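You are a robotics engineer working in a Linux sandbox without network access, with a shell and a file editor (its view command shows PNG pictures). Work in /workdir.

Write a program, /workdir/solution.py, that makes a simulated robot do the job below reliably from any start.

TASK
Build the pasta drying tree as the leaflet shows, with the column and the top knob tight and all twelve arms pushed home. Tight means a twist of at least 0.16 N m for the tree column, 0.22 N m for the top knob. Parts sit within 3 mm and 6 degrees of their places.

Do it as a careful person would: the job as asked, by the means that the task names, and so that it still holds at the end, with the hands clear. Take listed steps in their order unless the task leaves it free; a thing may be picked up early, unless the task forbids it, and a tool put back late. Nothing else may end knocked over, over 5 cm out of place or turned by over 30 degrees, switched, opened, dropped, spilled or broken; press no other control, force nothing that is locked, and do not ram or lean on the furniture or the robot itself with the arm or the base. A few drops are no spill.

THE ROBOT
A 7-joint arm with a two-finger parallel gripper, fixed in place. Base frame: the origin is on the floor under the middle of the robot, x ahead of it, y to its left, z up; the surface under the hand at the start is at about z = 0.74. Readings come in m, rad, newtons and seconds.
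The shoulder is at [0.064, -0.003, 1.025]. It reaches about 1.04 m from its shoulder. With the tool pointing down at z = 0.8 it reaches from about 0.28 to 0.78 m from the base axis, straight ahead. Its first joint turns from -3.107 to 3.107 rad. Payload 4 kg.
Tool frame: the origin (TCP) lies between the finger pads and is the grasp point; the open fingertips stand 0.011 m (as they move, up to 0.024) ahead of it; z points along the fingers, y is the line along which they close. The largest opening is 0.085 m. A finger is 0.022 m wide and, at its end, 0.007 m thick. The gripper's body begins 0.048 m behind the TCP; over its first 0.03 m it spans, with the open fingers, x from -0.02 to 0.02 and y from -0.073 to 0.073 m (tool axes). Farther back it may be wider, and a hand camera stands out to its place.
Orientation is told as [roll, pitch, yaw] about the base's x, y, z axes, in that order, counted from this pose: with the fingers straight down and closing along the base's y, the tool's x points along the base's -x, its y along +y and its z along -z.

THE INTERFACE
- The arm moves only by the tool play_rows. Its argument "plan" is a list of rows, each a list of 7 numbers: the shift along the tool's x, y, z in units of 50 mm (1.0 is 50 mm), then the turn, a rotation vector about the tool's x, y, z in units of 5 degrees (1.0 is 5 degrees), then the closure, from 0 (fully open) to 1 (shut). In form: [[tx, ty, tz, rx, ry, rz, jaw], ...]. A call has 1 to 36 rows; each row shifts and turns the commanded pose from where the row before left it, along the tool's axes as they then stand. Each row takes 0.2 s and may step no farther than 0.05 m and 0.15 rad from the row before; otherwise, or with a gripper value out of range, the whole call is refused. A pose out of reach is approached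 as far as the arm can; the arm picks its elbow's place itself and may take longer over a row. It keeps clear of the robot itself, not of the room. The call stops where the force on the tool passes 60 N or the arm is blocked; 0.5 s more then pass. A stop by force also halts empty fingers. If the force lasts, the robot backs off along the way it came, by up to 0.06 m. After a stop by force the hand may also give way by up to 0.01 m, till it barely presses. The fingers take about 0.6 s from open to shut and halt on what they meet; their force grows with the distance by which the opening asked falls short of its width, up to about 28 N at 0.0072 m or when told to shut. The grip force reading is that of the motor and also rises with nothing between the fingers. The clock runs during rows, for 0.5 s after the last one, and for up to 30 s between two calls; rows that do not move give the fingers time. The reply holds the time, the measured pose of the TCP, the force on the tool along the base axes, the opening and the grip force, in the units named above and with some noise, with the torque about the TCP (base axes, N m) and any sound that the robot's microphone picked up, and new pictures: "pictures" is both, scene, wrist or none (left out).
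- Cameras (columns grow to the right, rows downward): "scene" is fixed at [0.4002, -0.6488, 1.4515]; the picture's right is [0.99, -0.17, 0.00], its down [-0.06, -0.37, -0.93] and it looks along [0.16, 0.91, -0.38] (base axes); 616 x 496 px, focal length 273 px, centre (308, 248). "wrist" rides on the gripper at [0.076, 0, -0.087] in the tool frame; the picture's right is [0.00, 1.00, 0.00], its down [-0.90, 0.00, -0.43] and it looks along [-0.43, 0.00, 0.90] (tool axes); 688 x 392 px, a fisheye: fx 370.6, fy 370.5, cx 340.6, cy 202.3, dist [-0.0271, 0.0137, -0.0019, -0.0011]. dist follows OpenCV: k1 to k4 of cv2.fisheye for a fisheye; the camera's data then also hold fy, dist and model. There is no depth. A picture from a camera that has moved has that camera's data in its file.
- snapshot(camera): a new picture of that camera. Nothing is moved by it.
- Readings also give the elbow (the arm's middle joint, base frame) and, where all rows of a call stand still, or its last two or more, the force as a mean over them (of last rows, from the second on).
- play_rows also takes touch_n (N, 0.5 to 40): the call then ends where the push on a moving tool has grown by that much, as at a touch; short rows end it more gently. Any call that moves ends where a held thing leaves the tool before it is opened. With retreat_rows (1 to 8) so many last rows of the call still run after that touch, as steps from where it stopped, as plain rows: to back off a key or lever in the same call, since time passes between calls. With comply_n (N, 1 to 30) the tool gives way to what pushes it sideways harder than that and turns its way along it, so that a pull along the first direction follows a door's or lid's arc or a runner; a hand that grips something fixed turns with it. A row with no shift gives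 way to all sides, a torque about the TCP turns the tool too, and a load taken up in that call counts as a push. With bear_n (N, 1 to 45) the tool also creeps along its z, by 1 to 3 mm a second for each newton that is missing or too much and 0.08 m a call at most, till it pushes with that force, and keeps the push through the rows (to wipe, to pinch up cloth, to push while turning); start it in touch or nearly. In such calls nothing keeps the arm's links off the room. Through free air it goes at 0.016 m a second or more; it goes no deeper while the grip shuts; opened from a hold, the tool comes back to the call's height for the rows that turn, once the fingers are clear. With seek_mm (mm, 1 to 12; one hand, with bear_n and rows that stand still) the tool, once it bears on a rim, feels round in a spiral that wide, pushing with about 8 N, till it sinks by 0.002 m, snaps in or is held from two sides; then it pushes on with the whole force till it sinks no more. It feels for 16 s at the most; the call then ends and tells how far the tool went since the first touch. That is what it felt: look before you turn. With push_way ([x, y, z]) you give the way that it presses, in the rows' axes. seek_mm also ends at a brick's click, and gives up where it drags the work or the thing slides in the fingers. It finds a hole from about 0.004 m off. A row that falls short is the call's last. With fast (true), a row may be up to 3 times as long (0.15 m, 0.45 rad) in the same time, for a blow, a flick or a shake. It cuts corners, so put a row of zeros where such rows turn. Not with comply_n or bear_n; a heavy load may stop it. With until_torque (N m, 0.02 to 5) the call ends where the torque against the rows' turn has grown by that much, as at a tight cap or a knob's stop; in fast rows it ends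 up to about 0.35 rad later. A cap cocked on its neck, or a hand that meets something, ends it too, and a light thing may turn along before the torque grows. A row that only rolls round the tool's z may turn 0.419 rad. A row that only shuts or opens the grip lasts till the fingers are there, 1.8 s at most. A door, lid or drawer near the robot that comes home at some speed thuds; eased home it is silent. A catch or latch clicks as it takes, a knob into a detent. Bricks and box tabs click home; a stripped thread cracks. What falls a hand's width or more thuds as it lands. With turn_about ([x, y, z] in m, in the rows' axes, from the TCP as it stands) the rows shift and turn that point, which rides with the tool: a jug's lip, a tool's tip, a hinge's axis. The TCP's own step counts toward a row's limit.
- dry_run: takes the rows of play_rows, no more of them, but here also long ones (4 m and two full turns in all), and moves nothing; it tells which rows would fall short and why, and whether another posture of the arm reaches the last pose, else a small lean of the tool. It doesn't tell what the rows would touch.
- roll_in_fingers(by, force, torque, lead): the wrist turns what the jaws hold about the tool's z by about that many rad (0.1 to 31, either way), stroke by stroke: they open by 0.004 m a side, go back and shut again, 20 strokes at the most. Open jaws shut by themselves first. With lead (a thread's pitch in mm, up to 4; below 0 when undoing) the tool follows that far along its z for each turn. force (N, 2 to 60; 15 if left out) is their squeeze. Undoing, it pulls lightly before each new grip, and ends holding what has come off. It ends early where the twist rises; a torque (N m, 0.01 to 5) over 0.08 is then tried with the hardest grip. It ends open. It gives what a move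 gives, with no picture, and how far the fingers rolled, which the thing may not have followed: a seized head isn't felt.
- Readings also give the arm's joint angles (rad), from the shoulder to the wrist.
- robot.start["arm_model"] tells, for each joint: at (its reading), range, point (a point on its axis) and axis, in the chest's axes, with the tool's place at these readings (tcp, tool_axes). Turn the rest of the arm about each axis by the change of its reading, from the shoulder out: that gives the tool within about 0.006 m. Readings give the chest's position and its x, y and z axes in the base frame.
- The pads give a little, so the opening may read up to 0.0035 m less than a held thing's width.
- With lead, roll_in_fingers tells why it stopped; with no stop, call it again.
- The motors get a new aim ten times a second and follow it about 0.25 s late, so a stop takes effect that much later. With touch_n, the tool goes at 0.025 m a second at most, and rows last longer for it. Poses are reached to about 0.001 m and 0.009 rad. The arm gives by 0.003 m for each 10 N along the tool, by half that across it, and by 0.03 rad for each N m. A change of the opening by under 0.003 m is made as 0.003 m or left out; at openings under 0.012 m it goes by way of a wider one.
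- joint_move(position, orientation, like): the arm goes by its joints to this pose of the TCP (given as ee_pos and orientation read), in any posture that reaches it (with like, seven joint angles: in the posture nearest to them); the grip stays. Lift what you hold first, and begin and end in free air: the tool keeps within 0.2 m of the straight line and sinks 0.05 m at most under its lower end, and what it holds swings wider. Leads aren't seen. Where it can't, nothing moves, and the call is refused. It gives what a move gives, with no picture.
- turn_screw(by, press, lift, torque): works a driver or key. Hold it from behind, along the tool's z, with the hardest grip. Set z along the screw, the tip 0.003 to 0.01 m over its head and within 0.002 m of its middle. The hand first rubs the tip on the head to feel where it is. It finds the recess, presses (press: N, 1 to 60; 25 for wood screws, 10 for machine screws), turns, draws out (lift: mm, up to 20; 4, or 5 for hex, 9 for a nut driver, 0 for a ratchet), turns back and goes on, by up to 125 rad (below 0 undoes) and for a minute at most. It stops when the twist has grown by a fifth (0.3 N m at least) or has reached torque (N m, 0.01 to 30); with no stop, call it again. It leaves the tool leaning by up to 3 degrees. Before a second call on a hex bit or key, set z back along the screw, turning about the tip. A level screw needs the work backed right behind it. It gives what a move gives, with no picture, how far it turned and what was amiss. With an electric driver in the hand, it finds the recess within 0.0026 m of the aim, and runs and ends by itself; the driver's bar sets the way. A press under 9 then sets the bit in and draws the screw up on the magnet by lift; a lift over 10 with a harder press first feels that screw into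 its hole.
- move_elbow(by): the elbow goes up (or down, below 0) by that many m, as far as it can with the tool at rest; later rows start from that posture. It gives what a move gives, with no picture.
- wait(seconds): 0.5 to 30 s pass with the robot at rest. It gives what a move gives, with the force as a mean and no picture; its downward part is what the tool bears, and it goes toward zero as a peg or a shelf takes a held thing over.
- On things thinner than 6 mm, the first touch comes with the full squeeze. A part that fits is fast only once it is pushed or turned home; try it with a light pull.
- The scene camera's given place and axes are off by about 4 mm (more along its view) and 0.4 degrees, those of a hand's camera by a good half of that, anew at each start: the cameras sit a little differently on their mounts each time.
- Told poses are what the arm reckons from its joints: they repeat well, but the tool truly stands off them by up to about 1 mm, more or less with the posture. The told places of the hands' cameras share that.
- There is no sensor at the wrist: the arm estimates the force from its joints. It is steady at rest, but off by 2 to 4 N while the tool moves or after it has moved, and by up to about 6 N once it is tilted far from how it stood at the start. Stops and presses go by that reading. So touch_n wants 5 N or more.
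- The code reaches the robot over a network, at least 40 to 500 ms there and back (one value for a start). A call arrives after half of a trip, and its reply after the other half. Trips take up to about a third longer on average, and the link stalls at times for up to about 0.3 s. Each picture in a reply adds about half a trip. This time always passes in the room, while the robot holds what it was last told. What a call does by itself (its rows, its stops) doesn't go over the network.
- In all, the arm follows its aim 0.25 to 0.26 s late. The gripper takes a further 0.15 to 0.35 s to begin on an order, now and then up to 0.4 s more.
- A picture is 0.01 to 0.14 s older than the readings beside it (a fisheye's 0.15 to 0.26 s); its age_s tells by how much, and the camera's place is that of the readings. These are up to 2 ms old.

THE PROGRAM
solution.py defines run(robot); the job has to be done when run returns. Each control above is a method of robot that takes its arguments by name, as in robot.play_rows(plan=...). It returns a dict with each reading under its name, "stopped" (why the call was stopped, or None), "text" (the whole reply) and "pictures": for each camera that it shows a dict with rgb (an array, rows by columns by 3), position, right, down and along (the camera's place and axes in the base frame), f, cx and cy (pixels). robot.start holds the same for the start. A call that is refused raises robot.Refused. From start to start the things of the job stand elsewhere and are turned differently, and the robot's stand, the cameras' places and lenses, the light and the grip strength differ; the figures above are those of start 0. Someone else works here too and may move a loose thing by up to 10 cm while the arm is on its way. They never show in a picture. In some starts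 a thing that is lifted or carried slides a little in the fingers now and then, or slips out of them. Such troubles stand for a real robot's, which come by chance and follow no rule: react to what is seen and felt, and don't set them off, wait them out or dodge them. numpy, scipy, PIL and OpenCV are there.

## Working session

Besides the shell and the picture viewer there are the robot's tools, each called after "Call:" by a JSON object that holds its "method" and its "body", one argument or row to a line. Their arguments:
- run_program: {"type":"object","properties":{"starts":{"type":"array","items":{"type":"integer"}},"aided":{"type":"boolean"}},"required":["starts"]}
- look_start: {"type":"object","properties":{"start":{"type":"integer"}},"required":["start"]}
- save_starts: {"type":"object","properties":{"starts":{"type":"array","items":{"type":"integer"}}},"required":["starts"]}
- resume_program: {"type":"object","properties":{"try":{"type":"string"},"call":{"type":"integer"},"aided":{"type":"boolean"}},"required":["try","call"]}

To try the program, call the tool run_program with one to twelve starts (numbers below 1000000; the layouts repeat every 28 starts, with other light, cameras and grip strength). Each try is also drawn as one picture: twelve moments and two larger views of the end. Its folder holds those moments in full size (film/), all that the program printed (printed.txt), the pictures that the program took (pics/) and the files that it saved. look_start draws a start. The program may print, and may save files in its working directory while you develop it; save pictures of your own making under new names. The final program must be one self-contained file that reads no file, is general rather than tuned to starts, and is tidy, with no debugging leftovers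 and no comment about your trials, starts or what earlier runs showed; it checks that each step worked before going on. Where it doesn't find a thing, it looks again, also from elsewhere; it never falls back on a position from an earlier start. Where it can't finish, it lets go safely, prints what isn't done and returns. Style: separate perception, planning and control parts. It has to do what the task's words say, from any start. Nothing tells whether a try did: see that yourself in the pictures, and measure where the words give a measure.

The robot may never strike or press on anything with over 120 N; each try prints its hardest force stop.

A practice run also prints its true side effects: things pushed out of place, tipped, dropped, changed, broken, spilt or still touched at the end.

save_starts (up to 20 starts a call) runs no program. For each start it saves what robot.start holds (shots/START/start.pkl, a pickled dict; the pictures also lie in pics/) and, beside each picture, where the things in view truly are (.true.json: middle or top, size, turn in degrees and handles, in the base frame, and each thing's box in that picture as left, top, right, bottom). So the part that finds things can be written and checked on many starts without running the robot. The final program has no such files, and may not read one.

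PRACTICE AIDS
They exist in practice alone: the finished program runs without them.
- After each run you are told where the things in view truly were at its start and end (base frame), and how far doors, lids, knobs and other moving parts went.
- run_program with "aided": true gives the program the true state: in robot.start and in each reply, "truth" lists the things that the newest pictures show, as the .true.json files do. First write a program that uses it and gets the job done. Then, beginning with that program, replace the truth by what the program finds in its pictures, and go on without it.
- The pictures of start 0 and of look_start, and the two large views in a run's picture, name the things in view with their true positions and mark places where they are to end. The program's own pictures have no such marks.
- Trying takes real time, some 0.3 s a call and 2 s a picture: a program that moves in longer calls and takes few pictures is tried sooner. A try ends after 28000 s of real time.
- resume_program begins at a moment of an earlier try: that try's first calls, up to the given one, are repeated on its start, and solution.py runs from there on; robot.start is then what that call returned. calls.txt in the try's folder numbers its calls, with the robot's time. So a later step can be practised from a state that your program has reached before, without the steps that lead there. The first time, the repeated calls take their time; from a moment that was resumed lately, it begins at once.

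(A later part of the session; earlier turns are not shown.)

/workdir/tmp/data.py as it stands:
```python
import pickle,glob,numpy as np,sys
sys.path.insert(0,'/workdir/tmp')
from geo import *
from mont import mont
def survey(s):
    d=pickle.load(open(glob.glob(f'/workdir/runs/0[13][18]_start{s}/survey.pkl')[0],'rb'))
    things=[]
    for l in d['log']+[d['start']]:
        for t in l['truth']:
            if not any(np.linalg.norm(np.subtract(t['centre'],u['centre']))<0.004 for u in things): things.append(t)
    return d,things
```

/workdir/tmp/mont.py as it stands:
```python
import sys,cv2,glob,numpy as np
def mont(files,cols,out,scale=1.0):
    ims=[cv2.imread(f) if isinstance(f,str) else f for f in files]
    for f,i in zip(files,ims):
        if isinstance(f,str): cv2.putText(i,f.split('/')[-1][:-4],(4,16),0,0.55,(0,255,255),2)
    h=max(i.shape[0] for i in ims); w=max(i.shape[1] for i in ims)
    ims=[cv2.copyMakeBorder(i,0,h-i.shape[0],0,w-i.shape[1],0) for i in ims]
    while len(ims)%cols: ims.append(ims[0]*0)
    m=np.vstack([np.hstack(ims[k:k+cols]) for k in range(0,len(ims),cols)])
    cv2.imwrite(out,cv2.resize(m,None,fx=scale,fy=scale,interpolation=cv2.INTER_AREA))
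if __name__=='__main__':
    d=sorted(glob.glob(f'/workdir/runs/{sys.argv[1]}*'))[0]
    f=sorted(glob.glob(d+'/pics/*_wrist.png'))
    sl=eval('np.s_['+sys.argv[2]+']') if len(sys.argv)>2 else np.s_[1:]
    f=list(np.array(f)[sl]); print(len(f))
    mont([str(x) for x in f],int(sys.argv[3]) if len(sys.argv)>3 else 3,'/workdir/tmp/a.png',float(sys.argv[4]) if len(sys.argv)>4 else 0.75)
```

```bash
cd /workdir && cat src/50*.py
```

```text
# ======================================================================================
# Planning: grasps
# ======================================================================================

def grasp(kind, lean, out, level, camera_high=False):
    """The tool's pose in a part's frame, with the wrist leaning from the part's z towards its x.

    The middle of the fingertips stands at x = out and z = level.
    """
    axes = tool_axes(0.0, lean) @ about(2, np.pi * camera_high)
    return holding(fingertip_reach(kind.grip_width) * UP, (out, 0, level), axes)


def arm_grasps():
    """Grasps across an arm; the best are near its middle and let the hand camera see its tip."""
    for tilt, level, bite, high in itertools.product(
            (-0.6, -0.45, -0.3, -0.2, -0.1, 0.0, 0.15, 0.3, 0.45, 0.6), (0.08, 0.095, 0.11, 0.125, 0.145),
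            (0.0045, 0.009), (True, False)):
        pose = grasp(ARM, np.pi / 2 + tilt, PAD_WIDTH / 2 * abs(np.sin(tilt)) - bite, level, high)
        to_tip = pose.inverse().p - CAMERA_PLACE
        blind = not 0 < np.arctan2(-to_tip[0], to_tip[2]) < CAMERA_REACH
        yield pose, 0.8 * abs(tilt + 0.2) + 4 * (level - 0.08) + 0.5 * blind + 0.1 * (not high) + 0.05 * (bite < 0.005)


def column_grasps():
    for lean, level in itertools.product((0.7, 0.85, 1.05, 1.3), (0.055, 0.07)):
        yield grasp(COLUMN, lean, -0.009, level), 0.3 * abs(lean - 0.85) + 3 * abs(level - 0.07)


def knob_grasps():
    for lean, high in itertools.product((0.0, 0.25, 0.5, 0.8, 1.1), (False, True)):
        level = KNOB_CENTRE - 0.012 * np.cos(lean) + 0.003 * np.sin(lean)
        yield grasp(KNOB, lean, -0.008 * np.sin(lean), level, high), 0.5 * lean + 0.05 * high


def ring_grasps(kind):
    """Grasps of a hub or spacer; leaning ones keep the gripper's body off the rod."""
    for lean, depth, high in itertools.product((0.0, 0.35, 0.65, 0.8, 0.95), (0.009, 0.004), (False, True)):
        pose = grasp(kind, lean, -depth * np.sin(lean), 0.004 + PAD_WIDTH / 2 * np.sin(lean), high)
        yield pose, 0.5 * abs(lean - 0.8) + 0.1 * (depth < 0.005) + 0.3 * high


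@functools.cache
def grasp_choices(kind):
    """A stack of grasps for this kind of part, and how much each is disliked."""
    makers = {ARM: arm_grasps, COLUMN: column_grasps, KNOB: knob_grasps}
    poses, costs = zip(*(makers[kind]() if kind in makers else ring_grasps(kind)))
    grasps, body = stack(poses), body_spheres(kind.grip_width)
    free = clearance(carried(grasps, body), body[:, 3], [Part(kind, upright(np.zeros(3)))]) > 0.002
    return grasps[free], np.array(costs)[free]


def open_width(kind, swivel=0.0):
    """The opening with which the fingers come up to a part, which may lie askew between them."""
    return kind.grip_width + (0.014 if kind is ARM else 0.022) + 0.03 * abs(swivel)


def swivelled(tools, angle):
    """The tool poses turned about the vertical through the shut fingertips."""
    turn, tip = about(2, angle), fingertip_reach(ARM.grip_width) * tools.axis
    return Pose(tools.p + tip - tip @ turn.T, turn @ tools.R)


def turned_frames(pose, rolls):
    """The pose turned about its z: all round if it stands, else by the rolls from x up."""
    if abs(pose.axis[2]) > 0.7:
        return pose @ spin(np.radians(np.arange(0, 360, 15)))
    return Pose(pose.p, axes_along(pose.axis)) @ spin(np.pi + np.array(rolls))


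@dataclass
class Target:
    """A place for a part: its pose there, and the straight way in as the shift back out."""
    pose: Pose
    way_out: np.ndarray
    keyed: bool = False     # only quarter turns about its z are alike


@dataclass
class Pick:
    part: Part
    frame: Pose             # the part's pose once it is held, turned or reversed so that the grasp applies
    grasp: Pose
    opening: float
    score: float

    @property
    def tool(self):
        return self.frame @ self.grasp

    def spun(self, turn):
        """The same pick with the part's frame turned about its z."""
        return replace(self, frame=self.frame @ spin(turn), grasp=spin(-turn) @ self.grasp)


@dataclass
class Held:
    """A part in the hand, with the tool's pose in its frame."""
    kind: Kind
    grasp: Pose

    def part(self, tool):
        return Part(self.kind, tool @ self.grasp.inverse())

    def spheres(self):
        return self.part(upright(np.zeros(3))).spheres()


class GraspPlanner:
    """Rates tool poses: an ease of 1 is comfortable, one of 0 or less is not possible."""

    BACK_OFF, LIFT, RETREAT, GOOD_PICK = 0.08, 0.06, 0.05, 1.3
    PICK_ROLLS = (0, -0.1, 0.1, -0.2, 0.2, -0.4, 0.4)
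    PLACE_ROLLS = (0, -0.25, 0.25, -0.5, 0.5, -0.8, 0.8)
    SWIVELS = (-0.3, 0.3, -0.6, 0.6)

    def __init__(self, kinematics, scene):
        self.kin, self.scene = kinematics, scene

    def ease(self, stations, without=()):
        """The least ease over the stations, which are pairs of a stack of poses and an opening."""
        shape = stations[0][0].p.shape[:-1]
        flat = [Pose(poses.p.reshape(-1, 3), np.broadcast_to(poses.R, shape + (3, 3)).reshape(-1, 3, 3))
                for poses, _ in stations]
        postures = [self.kin.inverse(poses) for poses in flat]
        ease = np.minimum(1, np.min([self.kin.margin(q) for q in postures], 0) / 0.25)
        ease[np.ptp([q[:, 5] for q in postures], axis=0) > np.pi] = -1
        grounds, uprights = self.scene.grounds(), self.scene.uprights(*without)
        for poses, q, (_, opening) in zip(flat, postures, stations):
            alive = np.flatnonzero(ease > 0)
            if len(alive):
                fingers = finger_spheres(opening)
                pts = carried(poses[alive], fingers)
                ease[alive] = np.min([
                    ease[alive],
                    (clearance(pts, fingers[:, 3], grounds) - 0.0005) / 0.001,
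                    (clearance(pts, fingers[:, 3], uprights) - 0.001) / 0.005,
                    (self.kin.gaps(q[alive], body_spheres(opening), grounds + uprights) - 0.003) / 0.012], 0)
        return ease.reshape(shape)

    def pick_ease(self, part, poses, swivel=0.0):
        wide, shut = open_width(part.kind, swivel), part.kind.grip_width
        return self.ease([(poses, shut), (poses, wide), (poses.advanced(-0.03), wide),
                          (poses.advanced(-self.BACK_OFF), wide), (poses.shifted(self.LIFT * UP), shut)], [part])

    def place_ease(self, kind, target, poses):
        wide, shut = open_width(kind), kind.grip_width
        ease = self.ease([(poses, wide), (poses.shifted(target.way_out), shut),
                          (poses.shifted(target.way_out / 2), shut), (poses.advanced(-self.RETREAT), wide)])
        spheres = Part(kind, target.pose.shifted(target.way_out)).spheres()
        room = clearance(spheres[None, :, :3], spheres[:, 3], self.scene.fixtures())[0]
        return np.minimum(ease, (room - 0.003) / 0.02)

    def placing_table(self, kind, targets, among=slice(None)):
        """For each grasp the ease of the best target; a keyed part may turn out to have any yaw."""
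        grasps, best = grasp_choices(kind)[0][among], []
        for target in targets:
            ease = self.place_ease(kind, target, turned_frames(target.pose, self.PLACE_ROLLS)[None] @ grasps[:, None])
            best.append(ease.reshape(len(ease), 4, -1).max(1).min(1) if target.keyed else ease.max(1))
        return np.max(best, 0)

    @staticmethod
    def pick_frames(part, rolls):
        """All the poses of a loose part that are alike."""
        ends = [part.pose] + ([part.reversed()] if part.kind.reversible and not part.standing else [])
        return stack([frame for end in ends for frame in turned_frames(end, rolls)])

    def best_pick(self, part, placing, posture):
        """The best pick of the part, given the ease of placing it with each grasp; or None.

        An arm that cannot be taken as it lies is taken askew, so that the closing fingers swivel it.
        """
        if placing.max() <= 0:
            return None
        pick = self.swivelling_pick(part, placing, posture, 0.0)
        if pick or part.kind is not ARM:
            return pick
        picks = [self.swivelling_pick(part, placing, posture, swivel) for swivel in self.SWIVELS]
        return max(filter(None, picks), key=lambda pick: pick.score, default=None)

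    def swivelling_pick(self, part, placing, posture, swivel):
        useful = np.flatnonzero(placing > 0)
        grasps, costs = (values[useful, None] for values in grasp_choices(part.kind))
        straight = self.pick_frames(part, self.PICK_ROLLS)[None] @ grasps
        poses = swivelled(straight, swivel)
        ease, later, roll = self.pick_ease(part, poses, swivel), placing[useful, None], self.kin.inverse(poses)[..., 5]
        for angle in (swivel / 2, swivel) if swivel else ():
            ease[self.room(part, swivelled(straight, angle) @ grasps.inverse()) < 0] = -1
        score = np.minimum(ease, later) + 0.3 * (ease + later) - costs - 1.5 * abs(swivel)
        score -= 0.01 * np.abs(roll - posture[5]) + 0.5 * np.abs(poses.R[..., 2, 1])
        best = np.unravel_index(np.argmax(np.where(ease > 0, score, -np.inf)), score.shape)
        if ease[best] <= 0:
            return None
        hold = grasps[best[0], 0]
        return Pick(part, poses[best] @ hold.inverse(), hold, open_width(part.kind, swivel), float(score[best]))

    def room(self, part, frames):
        """How much room the loose part would have in these poses."""
        spheres = Part(part.kind, upright(np.zeros(3))).spheres()
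        pts = carried(frames, spheres).reshape(-1, len(spheres), 3) + 0.002 * UP
        room = clearance(pts, spheres[:, 3], self.scene.obstacles(part)[1:] + [self.scene.near_edge()])
        return room.reshape(frames.p.shape[:-1])

    def any_pick(self, part):
        """The best pick of the part, whatever is to be done with it; or None."""
        return self.best_pick(part, np.ones(len(grasp_choices(part.kind)[1])), np.zeros(6))

    def cornered(self, part):
        """Whether the part could not be picked up even if all other loose parts were gone."""
        return GraspPlanner(self.kin, replace(self.scene, loose=[])).any_pick(part) is None

    def next_pick(self, kind, placing, posture):
        """The pick to do next: an easy one of a part that was seen well; the tree's surroundings first."""
        def appeal(part):
            from_tree = level_distance(part.middle, self.scene.base.middle)
            return 2 * min(self.scene.trust(part), 0.6) - 3 * min(from_tree, 0.36) - 3 * self.covered(part)

        best, best_merit = None, -np.inf
        for part in sorted(self.scene.of_kind(kind), key=appeal, reverse=True):
            if appeal(part) + self.GOOD_PICK <= best_merit:
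                break
            pick = self.best_pick(part, placing, posture)
            if pick and (merit := appeal(part) + min(pick.score, self.GOOD_PICK)) > best_merit:
                best, best_merit = pick, merit
        return best

    def covered(self, part):
        """Whether another loose part lies across this one."""
        spheres = part.spheres()
        others = [other for other in self.scene.loose if other is not part and other.middle[2] > part.middle[2]]
        return clearance(spheres[None, :, :3] + 0.012 * UP, spheres[:, 3], others)[0] < -0.003

    def placings(self, held, targets, posture):
        """Pairs of a target and the pose in which the held part can be brought there, best first."""
        options = []
        for target in targets:
            quarters = target.pose @ spin(np.arange(4) * np.pi / 2)
            frames = quarters if target.keyed else turned_frames(target.pose, self.PLACE_ROLLS)
            poses = frames @ held.grasp
            ease = self.place_ease(held.kind, target, poses)
            score = ease - 0.02 * np.abs(self.kin.inverse(poses)[:, 5] - posture[5]) - 0.6 * (1 + poses.axis[:, 2])
            options += [(score[i], target, frames[i]) for i in np.flatnonzero(ease > 0)]
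        return [option[1:] for option in sorted(options, key=lambda option: -option[0])]

    def mounted_grip(self, part, grasps, costs, posture, turn=0.0):
        """The best frame and grasp for taking hold of a mounted part and turning it by this angle."""
        frames, holds = turned_frames(part.pose, self.PLACE_ROLLS)[None], grasps[:, None]
        stations = [((frames @ spin(angle) @ holds).advanced(back), open_width(part.kind))
                    for angle in {0.0, turn / 2, turn} for back in (0, -self.RETREAT)]
        ease, poses = self.ease(stations, [part]), frames @ holds
        score = ease - 0.03 * np.abs(self.kin.inverse(poses)[..., 5] - posture[5]) - np.array(costs)[:, None]
        score -= 0.0 if part.standing else 0.5 * np.abs(self.PLACE_ROLLS)
        hold, frame = np.unravel_index(np.argmax(np.where(ease > 0, score, -np.inf)), ease.shape)
        if ease[hold, frame] <= 0:
            raise NoWay(f"there is no room to take hold of the {part.kind.name}")
        return frames[0, frame], grasps[hold]

    def free_places(self, kind, near, on_side=False):
        """Targets a little above the bare table for putting a part aside, the nearest to a point first."""
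        table, options = self.scene.table, []
        grid = np.meshgrid(*(np.arange(0.06 - h, h - 0.05, 0.03) for h in table.half[:2]), [SET_DOWN_GAP])
        spots = table.pose.world(np.stack(grid, -1).reshape(-1, 3))
        spots = spots[np.abs(self.kin.range_of(spots) - 0.5) < 0.2]
        obstacles = self.scene.uprights() + self.scene.racks + [self.scene.near_edge()]
        rests = [Part(kind, upright(np.zeros(3)))]
        if on_side or kind is ARM:
            rests = [lying(kind, np.zeros(3), yaw) for yaw in np.arange(8) * np.pi / 4]
        for rest in rests:
            spheres = rest.spheres()
            pts = spots[:, None] + spheres[:, :3]
            room = np.minimum(clearance(pts, spheres[:, 3], obstacles), self.scene.base.distance(pts).min(1) - 0.1)
            options += [(level_distance(spot, near) - 12 * gap, Target(rest.pose.shifted(spot), self.LIFT * UP))
                        for spot, gap in zip(spots[room > 0.015], room[room > 0.015])]
        options.sort(key=lambda option: option[0])
        return [target for _, target in options[:30:3] + options[30::max(1, len(options) // 20)]]

    def best_viewpoints(self, poses, costs, spheres, posture):
        """Those of the poses at which there is room for the hand with these spheres, best first."""
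        q = self.kin.inverse(poses)
        gaps = self.kin.gaps(q, spheres, self.scene.obstacles())
        ease = np.minimum(self.kin.margin(q) / 0.15, (gaps - 0.012) / 0.02)
        order = np.argsort(costs - np.minimum(ease, 1) + 0.03 * np.abs(q[:, 5] - posture[5]))
        return [poses[i] for i in order if ease[i] > 0]

    def first_hub_yaw(self):
        """The yaw of the bottom hub at which the hardest of the twelve arms is easiest to fit."""
        costs = grasp_choices(ARM)[1]
        among = np.flatnonzero(costs < 1.3)[::2]

        def quality(hole):
            ease = self.placing_table(ARM, [hole_target(hole)], among)
            return np.max(np.where(ease > 0, ease - costs[among], -3))

        def merit(yaw):
            seats = [upright(self.scene.on_axis(stack_height(i)), yaw + i * HUB_STAGGER) for i in range(3)]
            qualities = [quality(hole) for seat in seats for hole in hole_poses(seat)]
            return min(qualities) + np.mean(qualities)

        return max(np.radians(np.arange(0, 90, 10)), key=merit)


@dataclass
class Push:
    """The fingertips meet a part at this point and go on this way by the length."""
    point: np.ndarray
    way: np.ndarray
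    length: float

    def outcome(self, part, share=1.0):
        return replace(part, pose=part.pose.shifted(share * self.length * self.way))


class ShovePlanner:
    """Plans how the shut fingers push a part over the ground, out of a corner or into reach."""

    RUN_UP, LIFT = 0.007, 0.05

    def __init__(self, planner, part):
        self.planner, self.part = planner, part
        marks = np.arange(-0.006, 0.0061, 0.001)
        nudges = np.array(list(itertools.product(marks, marks, [0.0])))
        room = np.minimum(planner.room(part, stack([part.pose.shifted(nudge) for nudge in nudges])), 0)
        best = np.argmax(room - 0.2 * np.linalg.norm(nudges, axis=1))
        self.nudge, self.least_room = nudges[best], room[best] - 0.001

    def pushes(self):
        """Pushes on the side of the part and, if it lies, longer ones on its ends."""
        part, kind = self.part, self.part.kind
        for eighth in range(0, 8, 1 if part.standing else 2):
            way = heading(bearing(part.pose.R[:, 0 if part.standing else 2]) + eighth * np.pi / 4)
            on_end = not part.standing and eighth % 4 == 0
            reach = kind.length / 2 * part.pose.axis * (1 - eighth / 2) if on_end else kind.radius * way
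            for length in (0.03, 0.06, 0.09, 0.12, 0.16, 0.21)[:None if on_end else 3]:
                yield Push(part.middle - reach, way, length)

    def passable(self, push):
        """Whether the part gets no deeper into anything; nudge takes it out of what it leans on."""
        poses = stack([push.outcome(self.part, share).pose.shifted(self.nudge) for share in np.linspace(0.1, 1, 10)])
        return self.planner.room(self.part, poses).min() > self.least_room

    def worth(self, push):
        """How easy the part is to pick up afterwards, less the length of the push."""
        scene, moved = self.planner.scene, push.outcome(self.part)
        after = replace(scene, loose=[part for part in scene.loose if part is not self.part])
        pick = GraspPlanner(self.planner.kin, after).any_pick(moved)
        return (min(pick.score, 0.8) if pick else -3 * self.planner.kin.range_of(moved.middle)) - 2 * push.length

    def touching(self, push):
        """Tool poses in which the shut fingertips touch the part, and their costs; flat and centred is best."""
        part, point, way, poses, costs = self.part, push.point, push.way, [], []
        fingers, side = finger_spheres(0.0), np.cross(UP, way)
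        ground = part.pose.p[2] if part.standing else max(TABLE_Z, point[2] - part.kind.radius)
        for lean, eighth, quarter in itertools.product((0.0, 0.25, 0.5, 0.8, 1.1), range(2, 7), range(4)):
            R = tool_axes(bearing(way) + eighth * np.pi / 4, lean) @ about(2, quarter * np.pi / 2)
            pts = fingers[:, :3] @ R.T
            tip = pts[pts[:, 2] < pts[:, 2].min() + 0.006]
            place = at_height(point - ((tip @ way).max() + 0.0035) * way, ground + 0.006 - tip[:, 2].min())
            left, right = (tip @ side).max() + 0.001, (tip @ side).min() - 0.001
            poses += [Pose(place - aside * side, R) for aside in ((left + right) / 2, left, right)]
            costs += [0.1 * lean + 0.8 * (eighth % 2) + edge for edge in (0.0, 0.4, 0.4)]
        return stack(poses), np.array(costs)

    def plan(self):
        """The best push, and the tool's poses above its start, at its start, at the touch and at its end."""
        for push in sorted(filter(self.passable, self.pushes()), key=self.worth, reverse=True):
            onward = np.outer([self.RUN_UP + 0.003, *[push.length / 4] * 4, -0.004], push.way)
            steps = np.cumsum([self.LIFT * UP - self.RUN_UP * push.way, -self.LIFT * UP, *onward, self.LIFT * UP], 0)
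            poses, costs = self.touching(push)
            ease = self.planner.ease([(poses.shifted(self.nudge + step), 0.0) for step in steps], [self.part])
            if ease.max() > 0:
                best = poses[np.argmax(np.where(ease > 0, ease - costs, -np.inf))]
                return push, [best.shifted(step) for step in steps[[0, 1, 2, 6]]]
        raise Lost(f"the {self.part.kind.name} lies where it can neither be picked up nor pushed away")


def hole_target(hole):
    return Target(hole, 0.03 * hole.axis)


def aimed_at(point, side, slant, distance, down, across=0.0):
    """The tool pose whose camera sees the point from this side, so far off the vertical and from so far.

    The line of sight lies by the angles down and across off the tool's z.
    """
    ray = about(1, -down) @ about(0, -across) @ UP
    lean = np.arccos(min(np.cos(slant) / np.cos(across), 0.9999)) - down
    return holding(CAMERA_PLACE + distance * ray, point, tool_axes(side - bearing(-tool_axes(0.0, lean) @ ray), lean))


def search_offsets(first, second, count):
    """Shifts by whole multiples of two steps, from the middle outwards."""
    cells = sorted(itertools.product(range(-3, 4), repeat=2), key=lambda cell: (np.hypot(cell[0], 1.2 * cell[1]), cell))
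    return [a * first + b * second for a, b in cells[:count]]
```

```bash
cd /workdir && cat src/30*.py | head -330
```

```text
# ======================================================================================
# Perception: finding things on the table
# ======================================================================================

class TopView:
    """The colour maps of several views, laid on level grids over an upright box."""

    def __init__(self, views, area, cell):
        self.views, self.area, self.cell = views, area, cell
        xs, ys = (np.arange(-half, half, cell) for half in area.half[:2])
        self.places = area.pose.world(np.stack([*np.meshgrid(xs, ys), np.zeros((len(ys), len(xs)))], -1))
        self.lookups = {}

    def lookup(self, z):
        """For each view: its pixel for each cell, whether it shows it, and from how far aside."""
        if z not in self.lookups:
            pts = np.dstack([self.places[..., :2], np.full(self.places.shape[:2], z)])
            self.lookups[z] = []
            for view in self.views:
                pixels, eye = view.project(pts), view.pose.p
                shown = view.read("usable", pixels) > 0.99
                self.lookups[z].append((pixels, shown, (level_distance(pts, eye) / (eye[2] - z)).astype(np.float32)))
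        return self.lookups[z]

    def layer(self, name, z, spread=0.3):
        """A map at height z; a small spread prefers the views that look straight down."""
        total, weight = 0.0, 1e-9
        for view, (pixels, shown, aside) in zip(self.views, self.lookup(z)):
            share = shown * (aside < 1.8) / (1 + (aside / spread) ** 4)
            total, weight = total + share * view.read(name, pixels), weight + share
        return (total / weight).astype(np.float32)

    def cells(self, length):
        return max(1, int(round(length / self.cell)))

    def ring_mean(self, layer, inner, outer):
        steps = np.arange(-self.cells(outer), self.cells(outer) + 1) * self.cell
        radius = np.hypot(*np.meshgrid(steps, steps))
        kernel = ((radius >= inner) & (radius <= outer)).astype(np.float32)
        return cv2.filter2D(layer, -1, kernel / kernel.sum())

    def box_mean(self, layer, length, width, along=0.0, across=0.0):
        """Means over boxes whose length runs along the rows, so far off each cell."""
        mean = cv2.blur(layer, (self.cells(length) | 1, self.cells(width) | 1))
        return np.roll(mean, (-round(across / self.cell), -round(along / self.cell)), (0, 1))

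    def best_turn(self, layer, measure, turns):
        """For each cell the best score of measure over the turns, and the bearing of that turn."""
        size = layer.shape[::-1]
        best, best_turn = np.full(layer.shape, -9, np.float32), np.zeros(layer.shape)
        for turn in turns:
            canvas = np.abs(about(2, turn)[:2, :2]) @ size + self.cells(0.06)
            warp = cv2.getRotationMatrix2D((size[0] / 2, size[1] / 2), np.degrees(turn), 1)
            warp[:, 2] += (canvas - size) / 2
            score = measure(cv2.warpAffine(layer, warp, tuple(canvas.astype(int))))
            score = cv2.warpAffine(score, warp, size, flags=cv2.INTER_LINEAR | cv2.WARP_INVERSE_MAP)
            best_turn[score > best] = turn
            best = np.maximum(best, score)
        return best, best_turn + bearing(self.area.pose.R[:, 0])

    def rectangles(self, layer, length, width, step):
        """For each cell how well a rectangle round it is filled and its rim is empty, and its bearing."""
        def filled(turned):
            sides = sum(self.box_mean(turned, length, 0.015, across=s * (width / 2 + 0.008)) for s in (-1, 1))
            ends = sum(self.box_mean(turned, 0.015, width, along=s * (length / 2 + 0.008)) for s in (-1, 1))
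            return self.box_mean(turned, length, width) - 0.08 * (sides + ends)

        return self.best_turn(layer, filled, np.radians(np.arange(0, 180, step)))

    def peaks(self, score, least, apart):
        """Cells of the local maxima, best first."""
        top = (score >= least) & (score == ndimage.maximum_filter(score, self.cells(2 * apart) | 1))
        chosen = []
        for cell in sorted(zip(*np.nonzero(top)), key=lambda c: -score[c]):
            if all(level_distance(self.places[cell], self.places[other]) > apart for other in chosen):
                chosen.append(cell)
        return chosen


def table_points(views, shoulder):
    """The places round the robot at which the views show bare table."""
    top = TopView(views, Box(upright(at_height(shoulder, TABLE_Z)), np.array([1.2, 1.2, 0])), 0.006)
    bare = ndimage.binary_opening(top.layer("table", TABLE_Z) > 0.5, iterations=2)
    return top.places[bare]


def find_table(views, shoulder):
    """The table top as a flat box whose x points away from the robot."""
    pts = table_points(views, shoulder) - at_height(shoulder, TABLE_Z)
    if len(pts) < 3000:
        raise Trouble("the table was not found")
    bins = np.arange(-1.5, 1.5, 0.006)

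    def counts(angle):
        return ndimage.gaussian_filter1d(np.histogram(pts @ heading(angle), bins)[0].astype(float), 1)

    angles = bearing(pts.mean(0)) + np.radians(np.arange(-45, 45, 0.5))
    yaw = max(angles, key=lambda angle: np.diff(counts(angle)).max())
    spans = [bins[:-1][c > 0.25 * c.max()][[0, -1]] + (0, 0.006) for c in (counts(yaw), counts(yaw + np.pi / 2))]
    frame = upright(at_height(shoulder, TABLE_Z), yaw)
    return Box(upright(frame.world([*np.mean(spans, 1), 0]), yaw), np.array([*np.ptp(spans, axis=1) / 2, 0]))


def find_leaflet(views, table):
    """The leaning board as a thin box whose x points away from its printed face, or None."""
    top = TopView(views, table, 0.004)

    def bottom_edge(white):
        behind = top.box_mean(white, 0.02, LEAFLET_WIDTH - 0.02, along=0.012)
        before = top.box_mean(white, 0.012, LEAFLET_WIDTH - 0.02, along=-0.008)
        beside = sum(top.box_mean(white, 0.012, 0.03, 0.008, side * (LEAFLET_WIDTH / 2 + 0.02)) for side in (-1, 1))
        return behind - before - 0.1 * beside

    score, yaw = top.best_turn(top.layer("white", TABLE_Z + 0.003), bottom_edge, np.radians(np.arange(-60, 61, 1.5)))
    for cell in top.peaks(score, 0.4, 0.2):
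        foot = Pose(top.places[cell], about(2, yaw[cell]) @ about(1, LEAFLET_LEAN))
        half = np.array([0.004, LEAFLET_WIDTH / 2 + 0.01, LEAFLET_HEIGHT / 2 + 0.005])
        return Box(foot @ upright((0.002, 0, LEAFLET_HEIGHT / 2)), half)
    return None


def find_racks(views, table):
    """The footprints of the racks as flat boxes whose x runs along the rails."""
    top = TopView(views, table, 0.003)
    score, yaw = top.rectangles(top.layer("wood", TABLE_Z + 0.012), RACK_LENGTH, RACK_WIDTH, 1.5)
    return [Box(upright(top.places[cell], yaw[cell]), np.array([RACK_LENGTH / 2, RACK_WIDTH / 2, 0]))
            for cell in top.peaks(score, 0.65, 0.14)]


class Finder:
    """Finds the parts that stand or lie on the table in some views."""

    def __init__(self, views, scene):
        self.views, self.scene = [view.without(scene.screens()) for view in views], scene
        self.top = TopView(self.views, Box(scene.table.pose, scene.table.half + 0.04), 0.002)
        self.on_table = scene.table.covers(self.top.places)
        self.off_racks = np.ones_like(self.on_table)
        for rack in scene.racks:
            self.off_racks &= ~rack.covers(self.top.places, 0.005)

    def near_views(self, part):
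        """The few views that show the most of a part from nearest by."""
        shares = [(view.shows(part.core()).mean(), view) for view in self.views]
        shares.sort(key=lambda pair: np.linalg.norm(pair[1].pose.p - part.middle) / (0.5 + pair[0]))
        return [view for share, view in shares if share > 0.3][:3]

    def confirmed(self, guesses, ways, least):
        """The guesses that fit edges."""
        parts = [fitted_lengthwise(guess, ways, views) for guess in guesses if (views := self.near_views(guess))]
        return self.distinct([part for part in parts if part.support >= least])

    @staticmethod
    def distinct(parts):
        """The parts, best first, without those that lie over or under a better one."""
        kept = []
        for part in sorted(parts, key=lambda p: -p.support):
            gaps = [np.sort(k.distance(part.core() * (1, 1, 0) + k.middle[2] * UP))[2] for k in kept]
            if min(gaps, default=1) > 0.001:
                kept.append(part)
        return kept

    def standing(self, kind, least=0.6):
        top = self.top
        if kind is COLUMN:
            wood = np.mean([top.layer("wood", TABLE_Z + z, 1.5) for z in (0.01, 0.06, 0.11)], 0)
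            score = top.ring_mean(wood, 0, 0.012) * self.off_racks - 0.3 * top.ring_mean(wood, 0.035, 0.05)
        else:
            layer = top.layer(kind.colour, TABLE_Z + 0.7 * kind.profile[-1][0])
            score = top.ring_mean(layer, 0.006, 0.9 * kind.radius) - top.ring_mean(layer, kind.radius + 0.005, kind.radius + 0.011)
        cells = top.peaks(score * self.on_table, 0.45, kind.radius)[:8]
        guesses = [Part(kind, upright(at_height(top.places[cell], TABLE_Z))) for cell in cells]
        return self.confirmed(guesses, lambda _: sliding(0.006), least)

    def strays(self, kind):
        """Parts that have fallen: they may lie on their side, lean on something, or stand on a rack or the base."""
        top, width = self.top, 2 * np.median([radius for _, radius in kind.profile])
        score, yaw = top.rectangles(top.layer(kind.colour, TABLE_Z + width / 2), kind.profile[-1][0], width, 6)
        cells = top.peaks(score * self.on_table * (self.off_racks | (kind.colour != "wood")), 0.45, width)[:5]
        raised, tipped = [], []
        for cell in cells:
            ground = self.scene.ground(top.places[cell])
            raised += [Part(kind, upright(ground))]
            tipped += [lying(kind, ground, yaw[cell] + k * np.pi / 4) for k in range(4 if kind.reversible else 8)]
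        tipped = self.confirmed(raised + tipped, lambda part: floating(part, (0.006, 0.006, 0.003), 0.12), 0.55)
        return (self.confirmed(raised, lambda _: sliding(0.006), 0.6)
                + [replace(part, support=part.support - (0.2 if part.standing else 0.07)) for part in tipped])

    def all_of(self, kind, wanted):
        if kind is ARM:
            return self.arms()
        parts = self.standing(kind)
        sure = sum(part.support > (0.8 if kind.colour == "wood" else 0.95) for part in parts)
        return parts if sure >= wanted else self.distinct(parts + self.strays(kind))

    def arms(self):
        top, guesses = self.top, []

        def bar(lit):
            centre = top.box_mean(lit, 0.006, 0.006)
            flanks = np.maximum(np.roll(lit, top.cells(0.008), 0), np.roll(lit, -top.cells(0.008), 0))
            ridge = ramp((centre - top.box_mean(flanks, 0.006, 0.002)) / (centre + 30), 0.0, 0.14).astype(np.float32)
            beyond = sum(top.box_mean(ridge, 0.01, 0.002, along=s * (ARM.length / 2 + 0.008)) for s in (-1, 1))
            return top.box_mean(ridge, ARM.length - 0.004, 0.002) - 0.08 * beyond

        for height, where in ((ARM.radius, self.on_table), (RACK_HEIGHT, ~self.off_racks)):
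            score, yaw = top.best_turn(top.layer("lit wood", TABLE_Z + height), bar, np.radians(np.arange(0, 180, 3)))
            for cell in top.peaks(score * where, 0.45, 0.009)[:40]:
                guesses += self.resting(top.places[cell], yaw[cell])
        arms = self.confirmed([arm for arm in guesses if not self.scene.is_rail(arm)],
                              lambda arm: floating(arm, (0.006, 0.006, 0.003), 0.04), 0.4)
        arms = [laid_down(arm, views) for arm in arms if arm.middle[2] > TABLE_Z and (views := self.near_views(arm))]
        return [arm for arm in arms if not self.scene.is_rail(arm) and self.scene.table.covers(arm.middle, -0.012)]

    def resting(self, middle, yaw):
        """Guesses of how an arm seen at this place rests: on the table, on a rack, or across its edge."""
        ends = middle + np.outer((-1, 1), ARM.length / 2 * heading(yaw))
        spots = np.linspace(*ends, 9)
        raised = np.any([rack.covers(spots, 0.008) for rack in self.scene.racks] + [self.scene.on_base(spots)], 0)
        low, plate, high = ARM.radius, ARM.radius + RACK_FLOOR, RACK_HEIGHT
        heights = [(low, low)]
        if any(rack.covers(middle) and np.abs(rack.pose.local(ends)[:, 1]).max() < RAIL_OFFSET - low
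               for rack in self.scene.racks):
            heights = [(plate, plate)]
        elif raised[:4].any() and raised[5:].any():
            heights = [(high, high), (plate, plate), (plate, high + 0.006), (high + 0.006, plate)]
        elif raised.any():
            heights += [(low, h)[::1 if raised[5:].any() else -1] for h in (plate, high + 0.004, high + 0.016)]
        pairs = [ends * (1, 1, 0) + np.outer(TABLE_Z + np.array(pair), UP) for pair in heights]
        return [Part(ARM, Pose(one, axes_along(other - one))) for one, other in pairs]


@dataclass
class Scene:
    """All that is known about the room: the fixed things, the tree so far and the loose parts."""
    shoulder: np.ndarray
    table: Box = None
    leaflet: Box = None
    racks: list = field(default_factory=list)
    base: Part = None
    mounted: list = field(default_factory=list)     # support stays 0 until a part has been seen on the tree
    loose: list = field(default_factory=list)
    misses: list = field(default_factory=list)      # where a part was seen but could not be picked up

    def trust(self, part):
        return part.support - 0.25 * sum(np.linalg.norm(miss - part.middle) < 0.012 for miss in self.misses)

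    def of_kind(self, kind):
        return [part for part in self.loose if part.kind is kind]

    def built(self, *kinds):
        return [part for part in self.mounted if part.kind in kinds]

    def arms_of(self, hub):
        return [arm for arm in self.built(ARM) if abs(arm.pose.p[2] - hub.middle[2]) < HUB.length / 2]

    def free_holes(self, hub):
        arms = self.arms_of(hub)
        return [hole for hole in hole_poses(hub.pose) if all(arm.pose.axis @ hole.axis < 0.7 for arm in arms)]

    def protrusion(self, arm):
        """How much further out a mounted arm ends than one that is home."""
        return level_distance(arm.reversed().p, self.base.pose.p) - HOLE_BOTTOM - ARM.length

    def standing_out(self, allowed):
        """The mounted arms that stand out by more than is allowed, the worst first."""
        return sorted((arm for arm in self.built(ARM) if self.protrusion(arm) > allowed), key=self.protrusion)[::-1]

    def is_rail(self, arm):
        """Whether what was taken for an arm is the rail of a rack."""
        for rack in self.racks:
            ends = rack.pose.local([arm.pose.p, arm.reversed().p])
            along, across, _ = np.abs(ends.mean(0))
            if abs(across - RAIL_OFFSET) < 0.009 and np.ptp(ends[:, 1]) < 0.025 and along < RACK_LENGTH / 2 + 0.02:
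                return True
        return False

    def on_base(self, pts):
        return level_distance(pts, self.base.pose.p) < BASE.radius if self.base else np.zeros(len(pts), bool)

    def ground(self, point):
        """The point under this one on which a part would rest."""
        on_rack = any(rack.covers(point) for rack in self.racks)
        return at_height(point, TABLE_Z + (BASE_HEIGHT if self.on_base(point[None])[0] else RACK_FLOOR * on_rack))

    def on_axis(self, z):
        return at_height(self.base.pose.p, z)

    def move_tree(self, shift=(0.0, 0.0), turn=0.0):
        centre = self.base.pose.p
        for part in [self.base] + self.mounted:
            part.pose = part.pose.turned(centre, turn * UP).shifted(at_height(shift, 0))

    def screens(self):
        """The tall things, which hide the table behind them; but not the leaflet's foot, where a part may lie."""
        board = [replace(self.leaflet, pose=self.leaflet.pose.advanced(0.025))] if self.leaflet else []
        return self.mounted + self.of_kind(COLUMN) + board

    def woodwork(self):
        """The things that have the colour of an arm."""
        racks = [Box(rack.pose, rack.half + RACK_HEIGHT * UP) for rack in self.racks]
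        return racks + [part for part in self.mounted + self.loose if part.kind.colour == ARM.colour]

    def near_edge(self):
        """The drop at the table's edge on the robot's side, as an obstacle for parts."""
        return Wall(self.table.pose.world(-self.table.half * (1, 0, 0)), self.table.pose.R[:, 0])

    def grounds(self):
        """What parts lie on; fingers may come very near to it."""
        floors = [Box(rack.pose, rack.half + RACK_FLOOR * UP) for rack in self.racks]
        return [Wall(TABLE_Z * UP, UP)] + floors

    def fixtures(self):
        """The robot's body, the leaflet, and the walls that may stand past the table's ends and far edge."""
        pose, half = self.table.pose, self.table.half
        walls = [Wall(pose.world(half * way), -pose.R @ way) for way in np.array([(1, 0, 0), (0, 1, 0), (0, -1, 0)])]
        robot = Box(upright(at_height(self.shoulder, TABLE_Z)), np.array([0.05, 0.05, 0.34]))
        return walls + [robot] + ([self.leaflet] if self.leaflet else [])

    def uprights(self, *without):
        """All obstacles but the grounds and the parts named."""
        rails = [Box(rack.pose @ upright((0, side * RAIL_OFFSET, 0)), np.array([RACK_LENGTH / 2, 0.007, RACK_HEIGHT]))
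                 for rack in self.racks for side in (-1, 1)]
        parts = [part for part in [self.base] + self.mounted + self.loose if part and part not in without]
        return self.fixtures() + rails + parts

    def obstacles(self, *without):
        return self.grounds() + self.uprights(*without)
```

```bash
cd /workdir && cat src/40*.py; cat tmp/rundbg.py tmp/dbg.py
```

```text
# ======================================================================================
# Planning: kinematics, clearances, paths
# ======================================================================================

def finger_spheres(opening):
    """Rows of (x, y, z, radius) in the tool frame that fill the two finger pads."""
    tip, inner = fingertip_reach(opening), opening / 2
    one = [(x, inner + 0.0035, tip - s, 0.0035)
           for s in (0.0035, 0.010, 0.017, 0.024, 0.031) for x in (-0.0078, 0.0, 0.0078)]
    one += [(x, inner + 0.008, tip - s, 0.005) for s in (0.020, 0.030) for x in (-0.005, 0.005)]
    return np.array(one + [(x, -y, z, r) for x, y, z, r in one])


def body_spheres(opening):
    """The same for the finger links, the gripper's body, the cameras and the wrist."""
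    tip, inner = fingertip_reach(opening), opening / 2
    one = [(x, inner + 0.008, tip - 0.045, 0.009) for x in (-0.011, 0.011)]
    one += [(x, inner + 0.023, tip - 0.051, 0.009) for x in (-0.006, 0.006)]
    one += [(0, 0.027, -0.066, 0.02), (0, 0.044 + inner / 4, -0.066, 0.02), (0.06, 0.025, -0.14, 0.025)]
    middle = [(0, 0, -0.068, 0.02), (-0.044, 0, -0.088, 0.016), (-0.044, 0, -0.106, 0.016),
              (0.080, 0, -0.094, 0.024), (0.05, 0, -0.11, 0.014), (0, 0, -0.31, 0.055)]
    middle += [(0, 0, -z, 0.04) for z in (0.115, 0.145, 0.18, 0.22, 0.26)]
    return np.array(one + [(x, -y, z, r) for x, y, z, r in one] + middle)


def hand_spheres(opening):
    return np.vstack([finger_spheres(opening), body_spheres(opening)])


def carried(poses, spheres):
    return poses.p[..., None, :] + spheres[:, :3] @ np.swapaxes(poses.R, -1, -2)


def clearance(pts, radii, obstacles):
    """For each set of spheres the smallest gap to the obstacles; gaps over 5 cm are not told apart."""
    gap = np.full(len(pts), 0.05)
    centres = pts.mean(1)
    spans = (np.linalg.norm(pts - centres[:, None], axis=-1) + radii).max(1)
    for shape in obstacles:
        near = shape.distance(centres) - spans < gap
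        if near.any():
            gap[near] = np.minimum(gap[near], (shape.distance(pts[near]) - radii).min(-1))
    return gap


class Kinematics:
    """The arm with its elbow as high as the robot's mast lets it be.

    A posture is the bearing of the wrist, the pitch of the upper arm before it swings aside, and joints 4 to 7.
    """

    LOW = np.array([-2.9, -0.6, 0.16, -2.4, 0.35, -2.95])
    HIGH = np.array([2.9, 1.7, 2.47, 2.4, 2.0, 2.95])
    LINK_RADIUS, ELBOW_PLAY, MAX_SWING = 0.055, 0.04, 0.95
    MAST = Box(upright((-0.055, 0.169, 1.1)), np.array([0.028, 0.028, 0.5]))
    HEAD = Box(upright((-0.02, 0.18, 1.53)), np.array([0.07, 0.06, 0.065]))
    UPPER_ROOM, FORE_ROOM = 0.06, 0.1       # how far from the mast's axis the links pass

    def __init__(self, start):
        model = start["arm_model"]
        point = np.array(model["point"])
        chest, axes = np.array(start["chest position"]), np.array(start["chest axes"])
        self.shoulder = chest + np.array([point[0, 0], point[0, 1], point[1, 2]]) @ axes
        self.upper = np.linalg.norm(point[3] - point[1])
        self.fore = np.linalg.norm(point[5] - point[3])
        self.hand = np.linalg.norm(np.array(model["tcp"]) - point[5])

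    def rise(self, q4):
        """The angle between the upper arm and the line from shoulder to wrist."""
        return np.arctan2(self.fore * np.sin(q4), self.upper + self.fore * np.cos(q4))

    def swing(self, q):
        """How far the elbow swings to the right, about the line to the wrist, for both links to pass the mast."""
        swing = np.zeros(q.shape[:-1])
        if np.all(q[..., 0] < np.pi / 2):
            return swing
        rise = self.rise(q[..., 2])
        line = about(2, q[..., 0]) @ about(1, q[..., 1] + rise)
        along, radius = self.upper * np.cos(rise), self.upper * np.sin(rise) + 1e-6
        wrist = self.shoulder + (along + self.fore * np.cos(q[..., 2] - rise))[..., None] * line[..., 2]
        for end, side, room in ((self.shoulder, -1, self.UPPER_ROOM), (wrist, 1, self.FORE_ROOM)):
            graze = np.arcsin(np.minimum(room / level_distance(self.MAST.pose.p, end), 1))
            normal = heading(bearing(self.MAST.pose.p - end) + side * (graze + np.pi / 2))
            x, y, z = (dot(normal, line[..., i]) for i in range(3))
            share = (dot(normal, end - self.shoulder) - along * z) / (radius * np.hypot(x, y))
            needed = np.arctan2(-y, -x) - np.arccos(np.clip(share, -1, 1)) + np.maximum(share - 1, 0)
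            swing = np.maximum(swing, needed * (side * z > 0) * (q[..., 0] > np.pi / 2))
        return swing

    def link_axes(self, q):
        """The axes of the upper arm and of the forearm."""
        rise = self.rise(q[..., 2])
        upper = about(2, q[..., 0]) @ about(1, q[..., 1] + rise) @ about(2, self.swing(q)) @ about(1, -rise)
        return upper, upper @ about(1, q[..., 2])

    def inverse(self, poses):
        d = poses.p - self.hand * poses.R[..., 2] - self.shoulder
        out = np.hypot(d[..., 0], d[..., 1])
        bend = (out ** 2 + d[..., 2] ** 2 - self.upper ** 2 - self.fore ** 2) / (2 * self.upper * self.fore)
        q4 = np.arccos(np.clip(bend, -1, 1))
        q = np.stack([bearing(d), np.arctan2(out, d[..., 2]) - self.rise(q4), q4], -1)
        m = np.swapaxes(self.link_axes(q)[1], -1, -2) @ poses.R @ about(2, np.pi)
        q5 = -np.arctan2(m[..., 1, 2], m[..., 0, 2])
        q6 = np.arccos(np.clip(m[..., 2, 2], -1, 1))
        q7 = -np.arctan2(m[..., 2, 1], -m[..., 2, 0])
        return np.concatenate([q, np.stack([q5, q6, q7], -1)], -1)

    def forward(self, q):
        """Elbow, wrist and tool pose."""
        upper, fore = self.link_axes(q)
        R = fore @ about(2, -q[..., 3]) @ about(1, q[..., 4]) @ about(2, np.pi - q[..., 5])
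        elbow = self.shoulder + self.upper * upper[..., 2]
        wrist = elbow + self.fore * fore[..., 2]
        return elbow, wrist, Pose(wrist + self.hand * R[..., 2], R)

    def margin(self, q):
        """How far the posture is from the nearest end of a working range."""
        return np.minimum(np.minimum(q - self.LOW, self.HIGH - q).min(-1), (self.MAX_SWING - self.swing(q)) / 2)

    def link_clearance(self, q, obstacles):
        elbow, wrist, _ = self.forward(q)
        fore, upper = np.arange(6) / 6, np.array([0.15, 0.3, 0.45])
        pts = [elbow + t * (wrist - elbow) for t in fore] + [elbow + t * (self.shoulder - elbow) for t in upper]
        return clearance(np.stack(pts, -2), self.LINK_RADIUS + self.ELBOW_PLAY * (1 - np.r_[fore, upper]), obstacles)

    def gaps(self, q, spheres, obstacles):
        """The least room between the arm with these spheres on its tool, the obstacles and itself."""
        elbow, _, poses = self.forward(q)
        pts, upper = carried(poses, spheres), (elbow - self.shoulder)[:, None]
        along = np.clip(dot(pts - self.shoulder, upper) / self.upper ** 2, 0, 1)
        own = np.linalg.norm(pts - self.shoulder - along[..., None] * upper, axis=-1) - spheres[:, 3] - self.LINK_RADIUS
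        return np.min([own.min(1), clearance(pts, spheres[:, 3], obstacles + [self.MAST, self.HEAD]),
                       self.link_clearance(q, obstacles), 0.2 * (self.MAX_SWING - self.swing(q))], 0)

    def bearing_of(self, point):
        return bearing(np.asarray(point) - self.shoulder)

    def range_of(self, point):
        return level_distance(point, self.shoulder)


class RoadMap:
    """Finds a path between two postures that is straight in joint space from corner to corner."""

    MARGINS = ((0.02, 0.2), (0.008, 0.04))      # the room wanted, and how fast it has to grow from the ends
    EFFORT = np.array([1.6, 1.6, 1.2, 1.0, 1.0, 1.0])
    MAX_CHECKS = 500

    def __init__(self, kinematics, q_from, q_to, spheres, obstacles):
        self.kin, self.spheres, self.obstacles = kinematics, spheres, obstacles
        self.nodes = np.array([q_from, q_to])
        self.end_gaps = self.kin.gaps(self.nodes, spheres, obstacles)
        self.end_places = carried(self.kin.forward(self.nodes)[2], spheres[::8])
        self.edges = {}

    def legs(self):
        """Dense stacks of tool poses from corner to corner, or None."""
        chain = [0, 1]
        if not self.clear(0, 1, 0):
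            self.nodes = np.vstack([self.nodes, self.candidates()])
            chain = self.search(0) or self.search(1)
        return chain and [self.kin.forward(self.between(a, b, 0.01))[2] for a, b in zip(chain, chain[1:])]

    def candidates(self):
        """Postures beside both ends, and ones above the direct way that are drawn in or upright."""
        ends, found = self.nodes[:2], []
        poses = self.kin.forward(ends)[2]
        for way, distance in itertools.product(itertools.product((-1, 0, 1), (-1, 0, 1), (-1, 0)), (0.04, 0.11)):
            for rise in (0, distance):
                found.append(self.postures(poses.shifted(distance * poses.R @ unit(way) + rise * UP), ends))
        line = np.linspace(*ends, 5)
        poses = self.kin.forward(line)[2]
        righting = turn_matrix(unit(np.cross(poses.axis, -UP)) * np.arccos(np.clip(-poses.axis[:, 2:], -1, 1)))
        for rise, inward, R in itertools.product(
                (0.03, 0.08, 0.15, 0.23, 0.32, 0.42), (0.0, 0.08, 0.17, 0.28, -0.08), (poses.R, righting @ poses.R)):
            found.append(self.postures(Pose(poses.p + rise * UP - inward * heading(line[:, 0]), R), line))
        q = np.vstack(found)
        q = np.vstack([q, q + np.random.default_rng(0).normal(0, (0.25, 0.15, 0.15, 0.3, 0.3, 0.8), q.shape)])
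        return q[self.kin.margin(q) >= 0]

    def postures(self, poses, like):
        q = self.kin.inverse(poses)
        q[:, 5] = np.clip(like[:, 5] + wrap(q[:, 5] - like[:, 5]), self.kin.LOW[5], self.kin.HIGH[5])
        return q

    def free(self, q):
        """For each of the margins, which of the postures keep it."""
        places = carried(self.kin.forward(q)[2], self.spheres[::8])
        travel = np.linalg.norm(places[:, None] - self.end_places, axis=-1).mean(-1)
        gaps = self.kin.gaps(q, self.spheres, self.obstacles)
        return [gaps >= np.minimum(room, (self.end_gaps - 0.001 + growth * travel).min(1))
                for room, growth in self.MARGINS]

    def between(self, a, b, step):
        one, other = self.nodes[[a, b]]
        return np.linspace(one, other, int(np.abs(other - one).max() / step) + 2)

    def clear(self, a, b, tier):
        edge = min(a, b), max(a, b)
        if edge not in self.edges:
            self.edges[edge] = [free.all() for free in self.free(self.between(a, b, 0.035))]
        return self.edges[edge][tier]

    def search(self, tier):
        """Grows a tree of nodes from each end, short detours first, until the two meet."""
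        cost = np.linalg.norm((self.nodes[:, None] - self.nodes) * self.EFFORT, axis=-1)
        free, trees = self.free(self.nodes)[tier], ({0: None}, {1: None})
        order = [node for node in np.argsort(cost[0] + cost[1]) if free[node] and node > 1]
        limit = len(self.edges) + self.MAX_CHECKS
        for node in [1] + order[:30] + order[::7] + order:
            for end, tree in enumerate(trees):
                if node not in tree:
                    near = sorted(tree, key=lambda other: cost[node, other])[:2] + [end]
                    tree.update(itertools.islice(((node, other) for other in near if self.clear(node, other, tier)), 1))
            if node in trees[0] and node in trees[1]:
                return self.shortened(self.branch(trees[0], node)[::-1] + self.branch(trees[1], node)[1:], tier)
            if len(self.edges) > limit:
                break
        return None

    @staticmethod
    def branch(tree, node):
        chain = [node]
        while tree[chain[-1]] is not None:
            chain.append(tree[chain[-1]])
        return chain

    def shortened(self, chain, tier):
        kept = chain[:1]
        while kept[-1] != chain[-1]:
            kept.append(next(node for node in chain[::-1] if self.clear(kept[-1], node, tier)))
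        return kept


import sys; sys.path.insert(0,'/workdir/tmp')
import pickle, io, glob
import lib
from lib import *
from dbg import canvas, dots, draw, crop, mont
np.set_printoptions(precision=4,suppress=True,linewidth=200)
class _U(pickle.Unpickler):
    def persistent_load(s,pid): return getattr(lib,pid[1])
def thaw(b): return None if b is None else _U(io.BytesIO(b)).load()
def stream(f):
    out=[]
    try:
        with open(f,'rb') as h:
            while True: out.append(pickle.load(h))
    except (EOFError,FileNotFoundError): pass
    return out
class Run:
    def __init__(s,name):
        s.dir=sorted(glob.glob(f'/workdir/runs/{name}*'))[0]
        s.calls={c['i']:c for c in stream(s.dir+'/calls.pkl')}
        s.states=stream(s.dir+'/states.pkl')
        s.pics=[i for i,c in s.calls.items() if c['pic']]
        s.files=dict(zip(s.pics,sorted(glob.glob(s.dir+'/pics/*_wrist.png'),key=lambda f:int(f.split('/')[-1].split('_')[0]))[1:]))
    def pose(s,i):
        r=s.calls[i]['r']; return Pose(np.array(r['ee_pos']),Rotation.from_euler('xyz',r['orientation']).as_matrix()@TOOL_DOWN)
    def state(s,i):
        c=s.calls.get(i)
        if c and c.get('state'): return thaw(c['state'])
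        return thaw([b for k,_,b in s.states if k<=i][-1])
    def picture(s,i):
        p=dict(s.calls[i]['pic']); p['rgb']=cv2.imread(s.files[i])[...,::-1].copy(); return p
    def view(s,i,camera=None):
        return View(camera or s.state(i)['camera'],s.picture(i),s.calls[i]['r']['width'])
    def truth(s,i,name=''):
        return [t for t in s.calls[i]['r'].get('truth',[]) if name in t['name']]
    def arm(s,i):
        st=s.state(i); a=Arm.__new__(Arm); a.kin=st['kin']; a.closure=st['closure']; a.read(s.calls[i]['r']); a.aim=a.pose; return a
import sys; sys.path.insert(0,'/workdir/tmp')
import data, geo
from mont import mont
from lib import *
import lib
np.set_printoptions(precision=4,suppress=True,linewidth=200)
def canvas(v,k=2): return cv2.resize(v.picture['rgb'][...,::-1],None,fx=k,fy=k,interpolation=cv2.INTER_CUBIC)
def dots(im,v,pts,col,k=2,r=1):
    for u in v.project(np.reshape(pts,(-1,3))): cv2.circle(im,(int((u[0]+.5)*k*16-8),int((u[1]+.5)*k*16-8)),r*16//2,col,-1,cv2.LINE_AA,4)
def draw(im,v,part,k=2,edges=True):
    e=find_edges(part,v,0)
    if e is None: return
    dots(im,v,e.points,(0,0,255),k,2)
    if edges: dots(im,v,(e.points+(e.offset*e.pixel_size)[:,None]*e.outward)[e.strength>.5],(0,255,0),k,2)
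def crop(im,v,p,w,h,k=2):
    u=(v.project(np.reshape(p,(1,3)))[0]*k).astype(int); im=cv2.copyMakeBorder(im,h,h,w,w,0)
    return im[max(0,u[1]+h//2):u[1]+h//2+h,max(0,u[0]+w//2):u[0]+w//2+w].copy()
def svs(s):
    d,th=data.survey(s); cam=HandCamera(); cam.learn_tint([l['pic'] for l in d['log']])
    return [View(cam,l['pic'],0.085) for l in d['log']],th,d
import pickle
KINDS={k.name:k for k in (BASE,COLUMN,HUB,SPACER,KNOB,ARM)}
def scene(s):
    sc,parts=pickle.load(open(f'/workdir/tmp/scene{s}.pkl','rb'))
    for p in parts: p.kind=KINDS[p.kind.name]
    sc.base=[p for p in parts if p.kind is BASE][0]
    sc.loose=[p for p in parts if p.kind is not BASE and (p.kind is not SPACER or p.support>0.6)]
    return sc,Kinematics(data.survey(s)[0]['start'])
def tree(sc):
    ax=sc.base.pose.p
    sc.mounted=[Part(COLUMN,upright(at_height(ax,TABLE_Z+BASE_HEIGHT)))]
    for l in range(3):
        sc.mounted+=[Part(HUB,upright(at_height(ax,hub_foot(l)))),Part(SPACER,upright(at_height(ax,hub_foot(l)+HUB.length)))]
    sc.mounted+=[Part(KNOB,upright(at_height(ax,hub_foot(3))))]
    sc.loose=sc.of_kind(ARM)
import glob
def cal(s):
    d=pickle.load(open(sorted(glob.glob(f'/workdir/runs/0[34][90]_start{s}/survey.pkl'))[-1],'rb'))
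    cam=HandCamera(); cam.learn_tint([l['pic'] for l in d['log'] if l['tag']=='sweep'])
    things=[]
    for l in d['log']+[d['start']]:
        for t in l['truth']:
            if not any(np.linalg.norm(np.subtract(t['centre'],u['centre']))<0.004 for u in things): things.append(t)
    vs=[View(cam,l['pic'],l['opening']) for l in d['log']]
    for v,l in zip(vs,d['log']): v.tag=l['tag']
    return cam,vs,things,d
```

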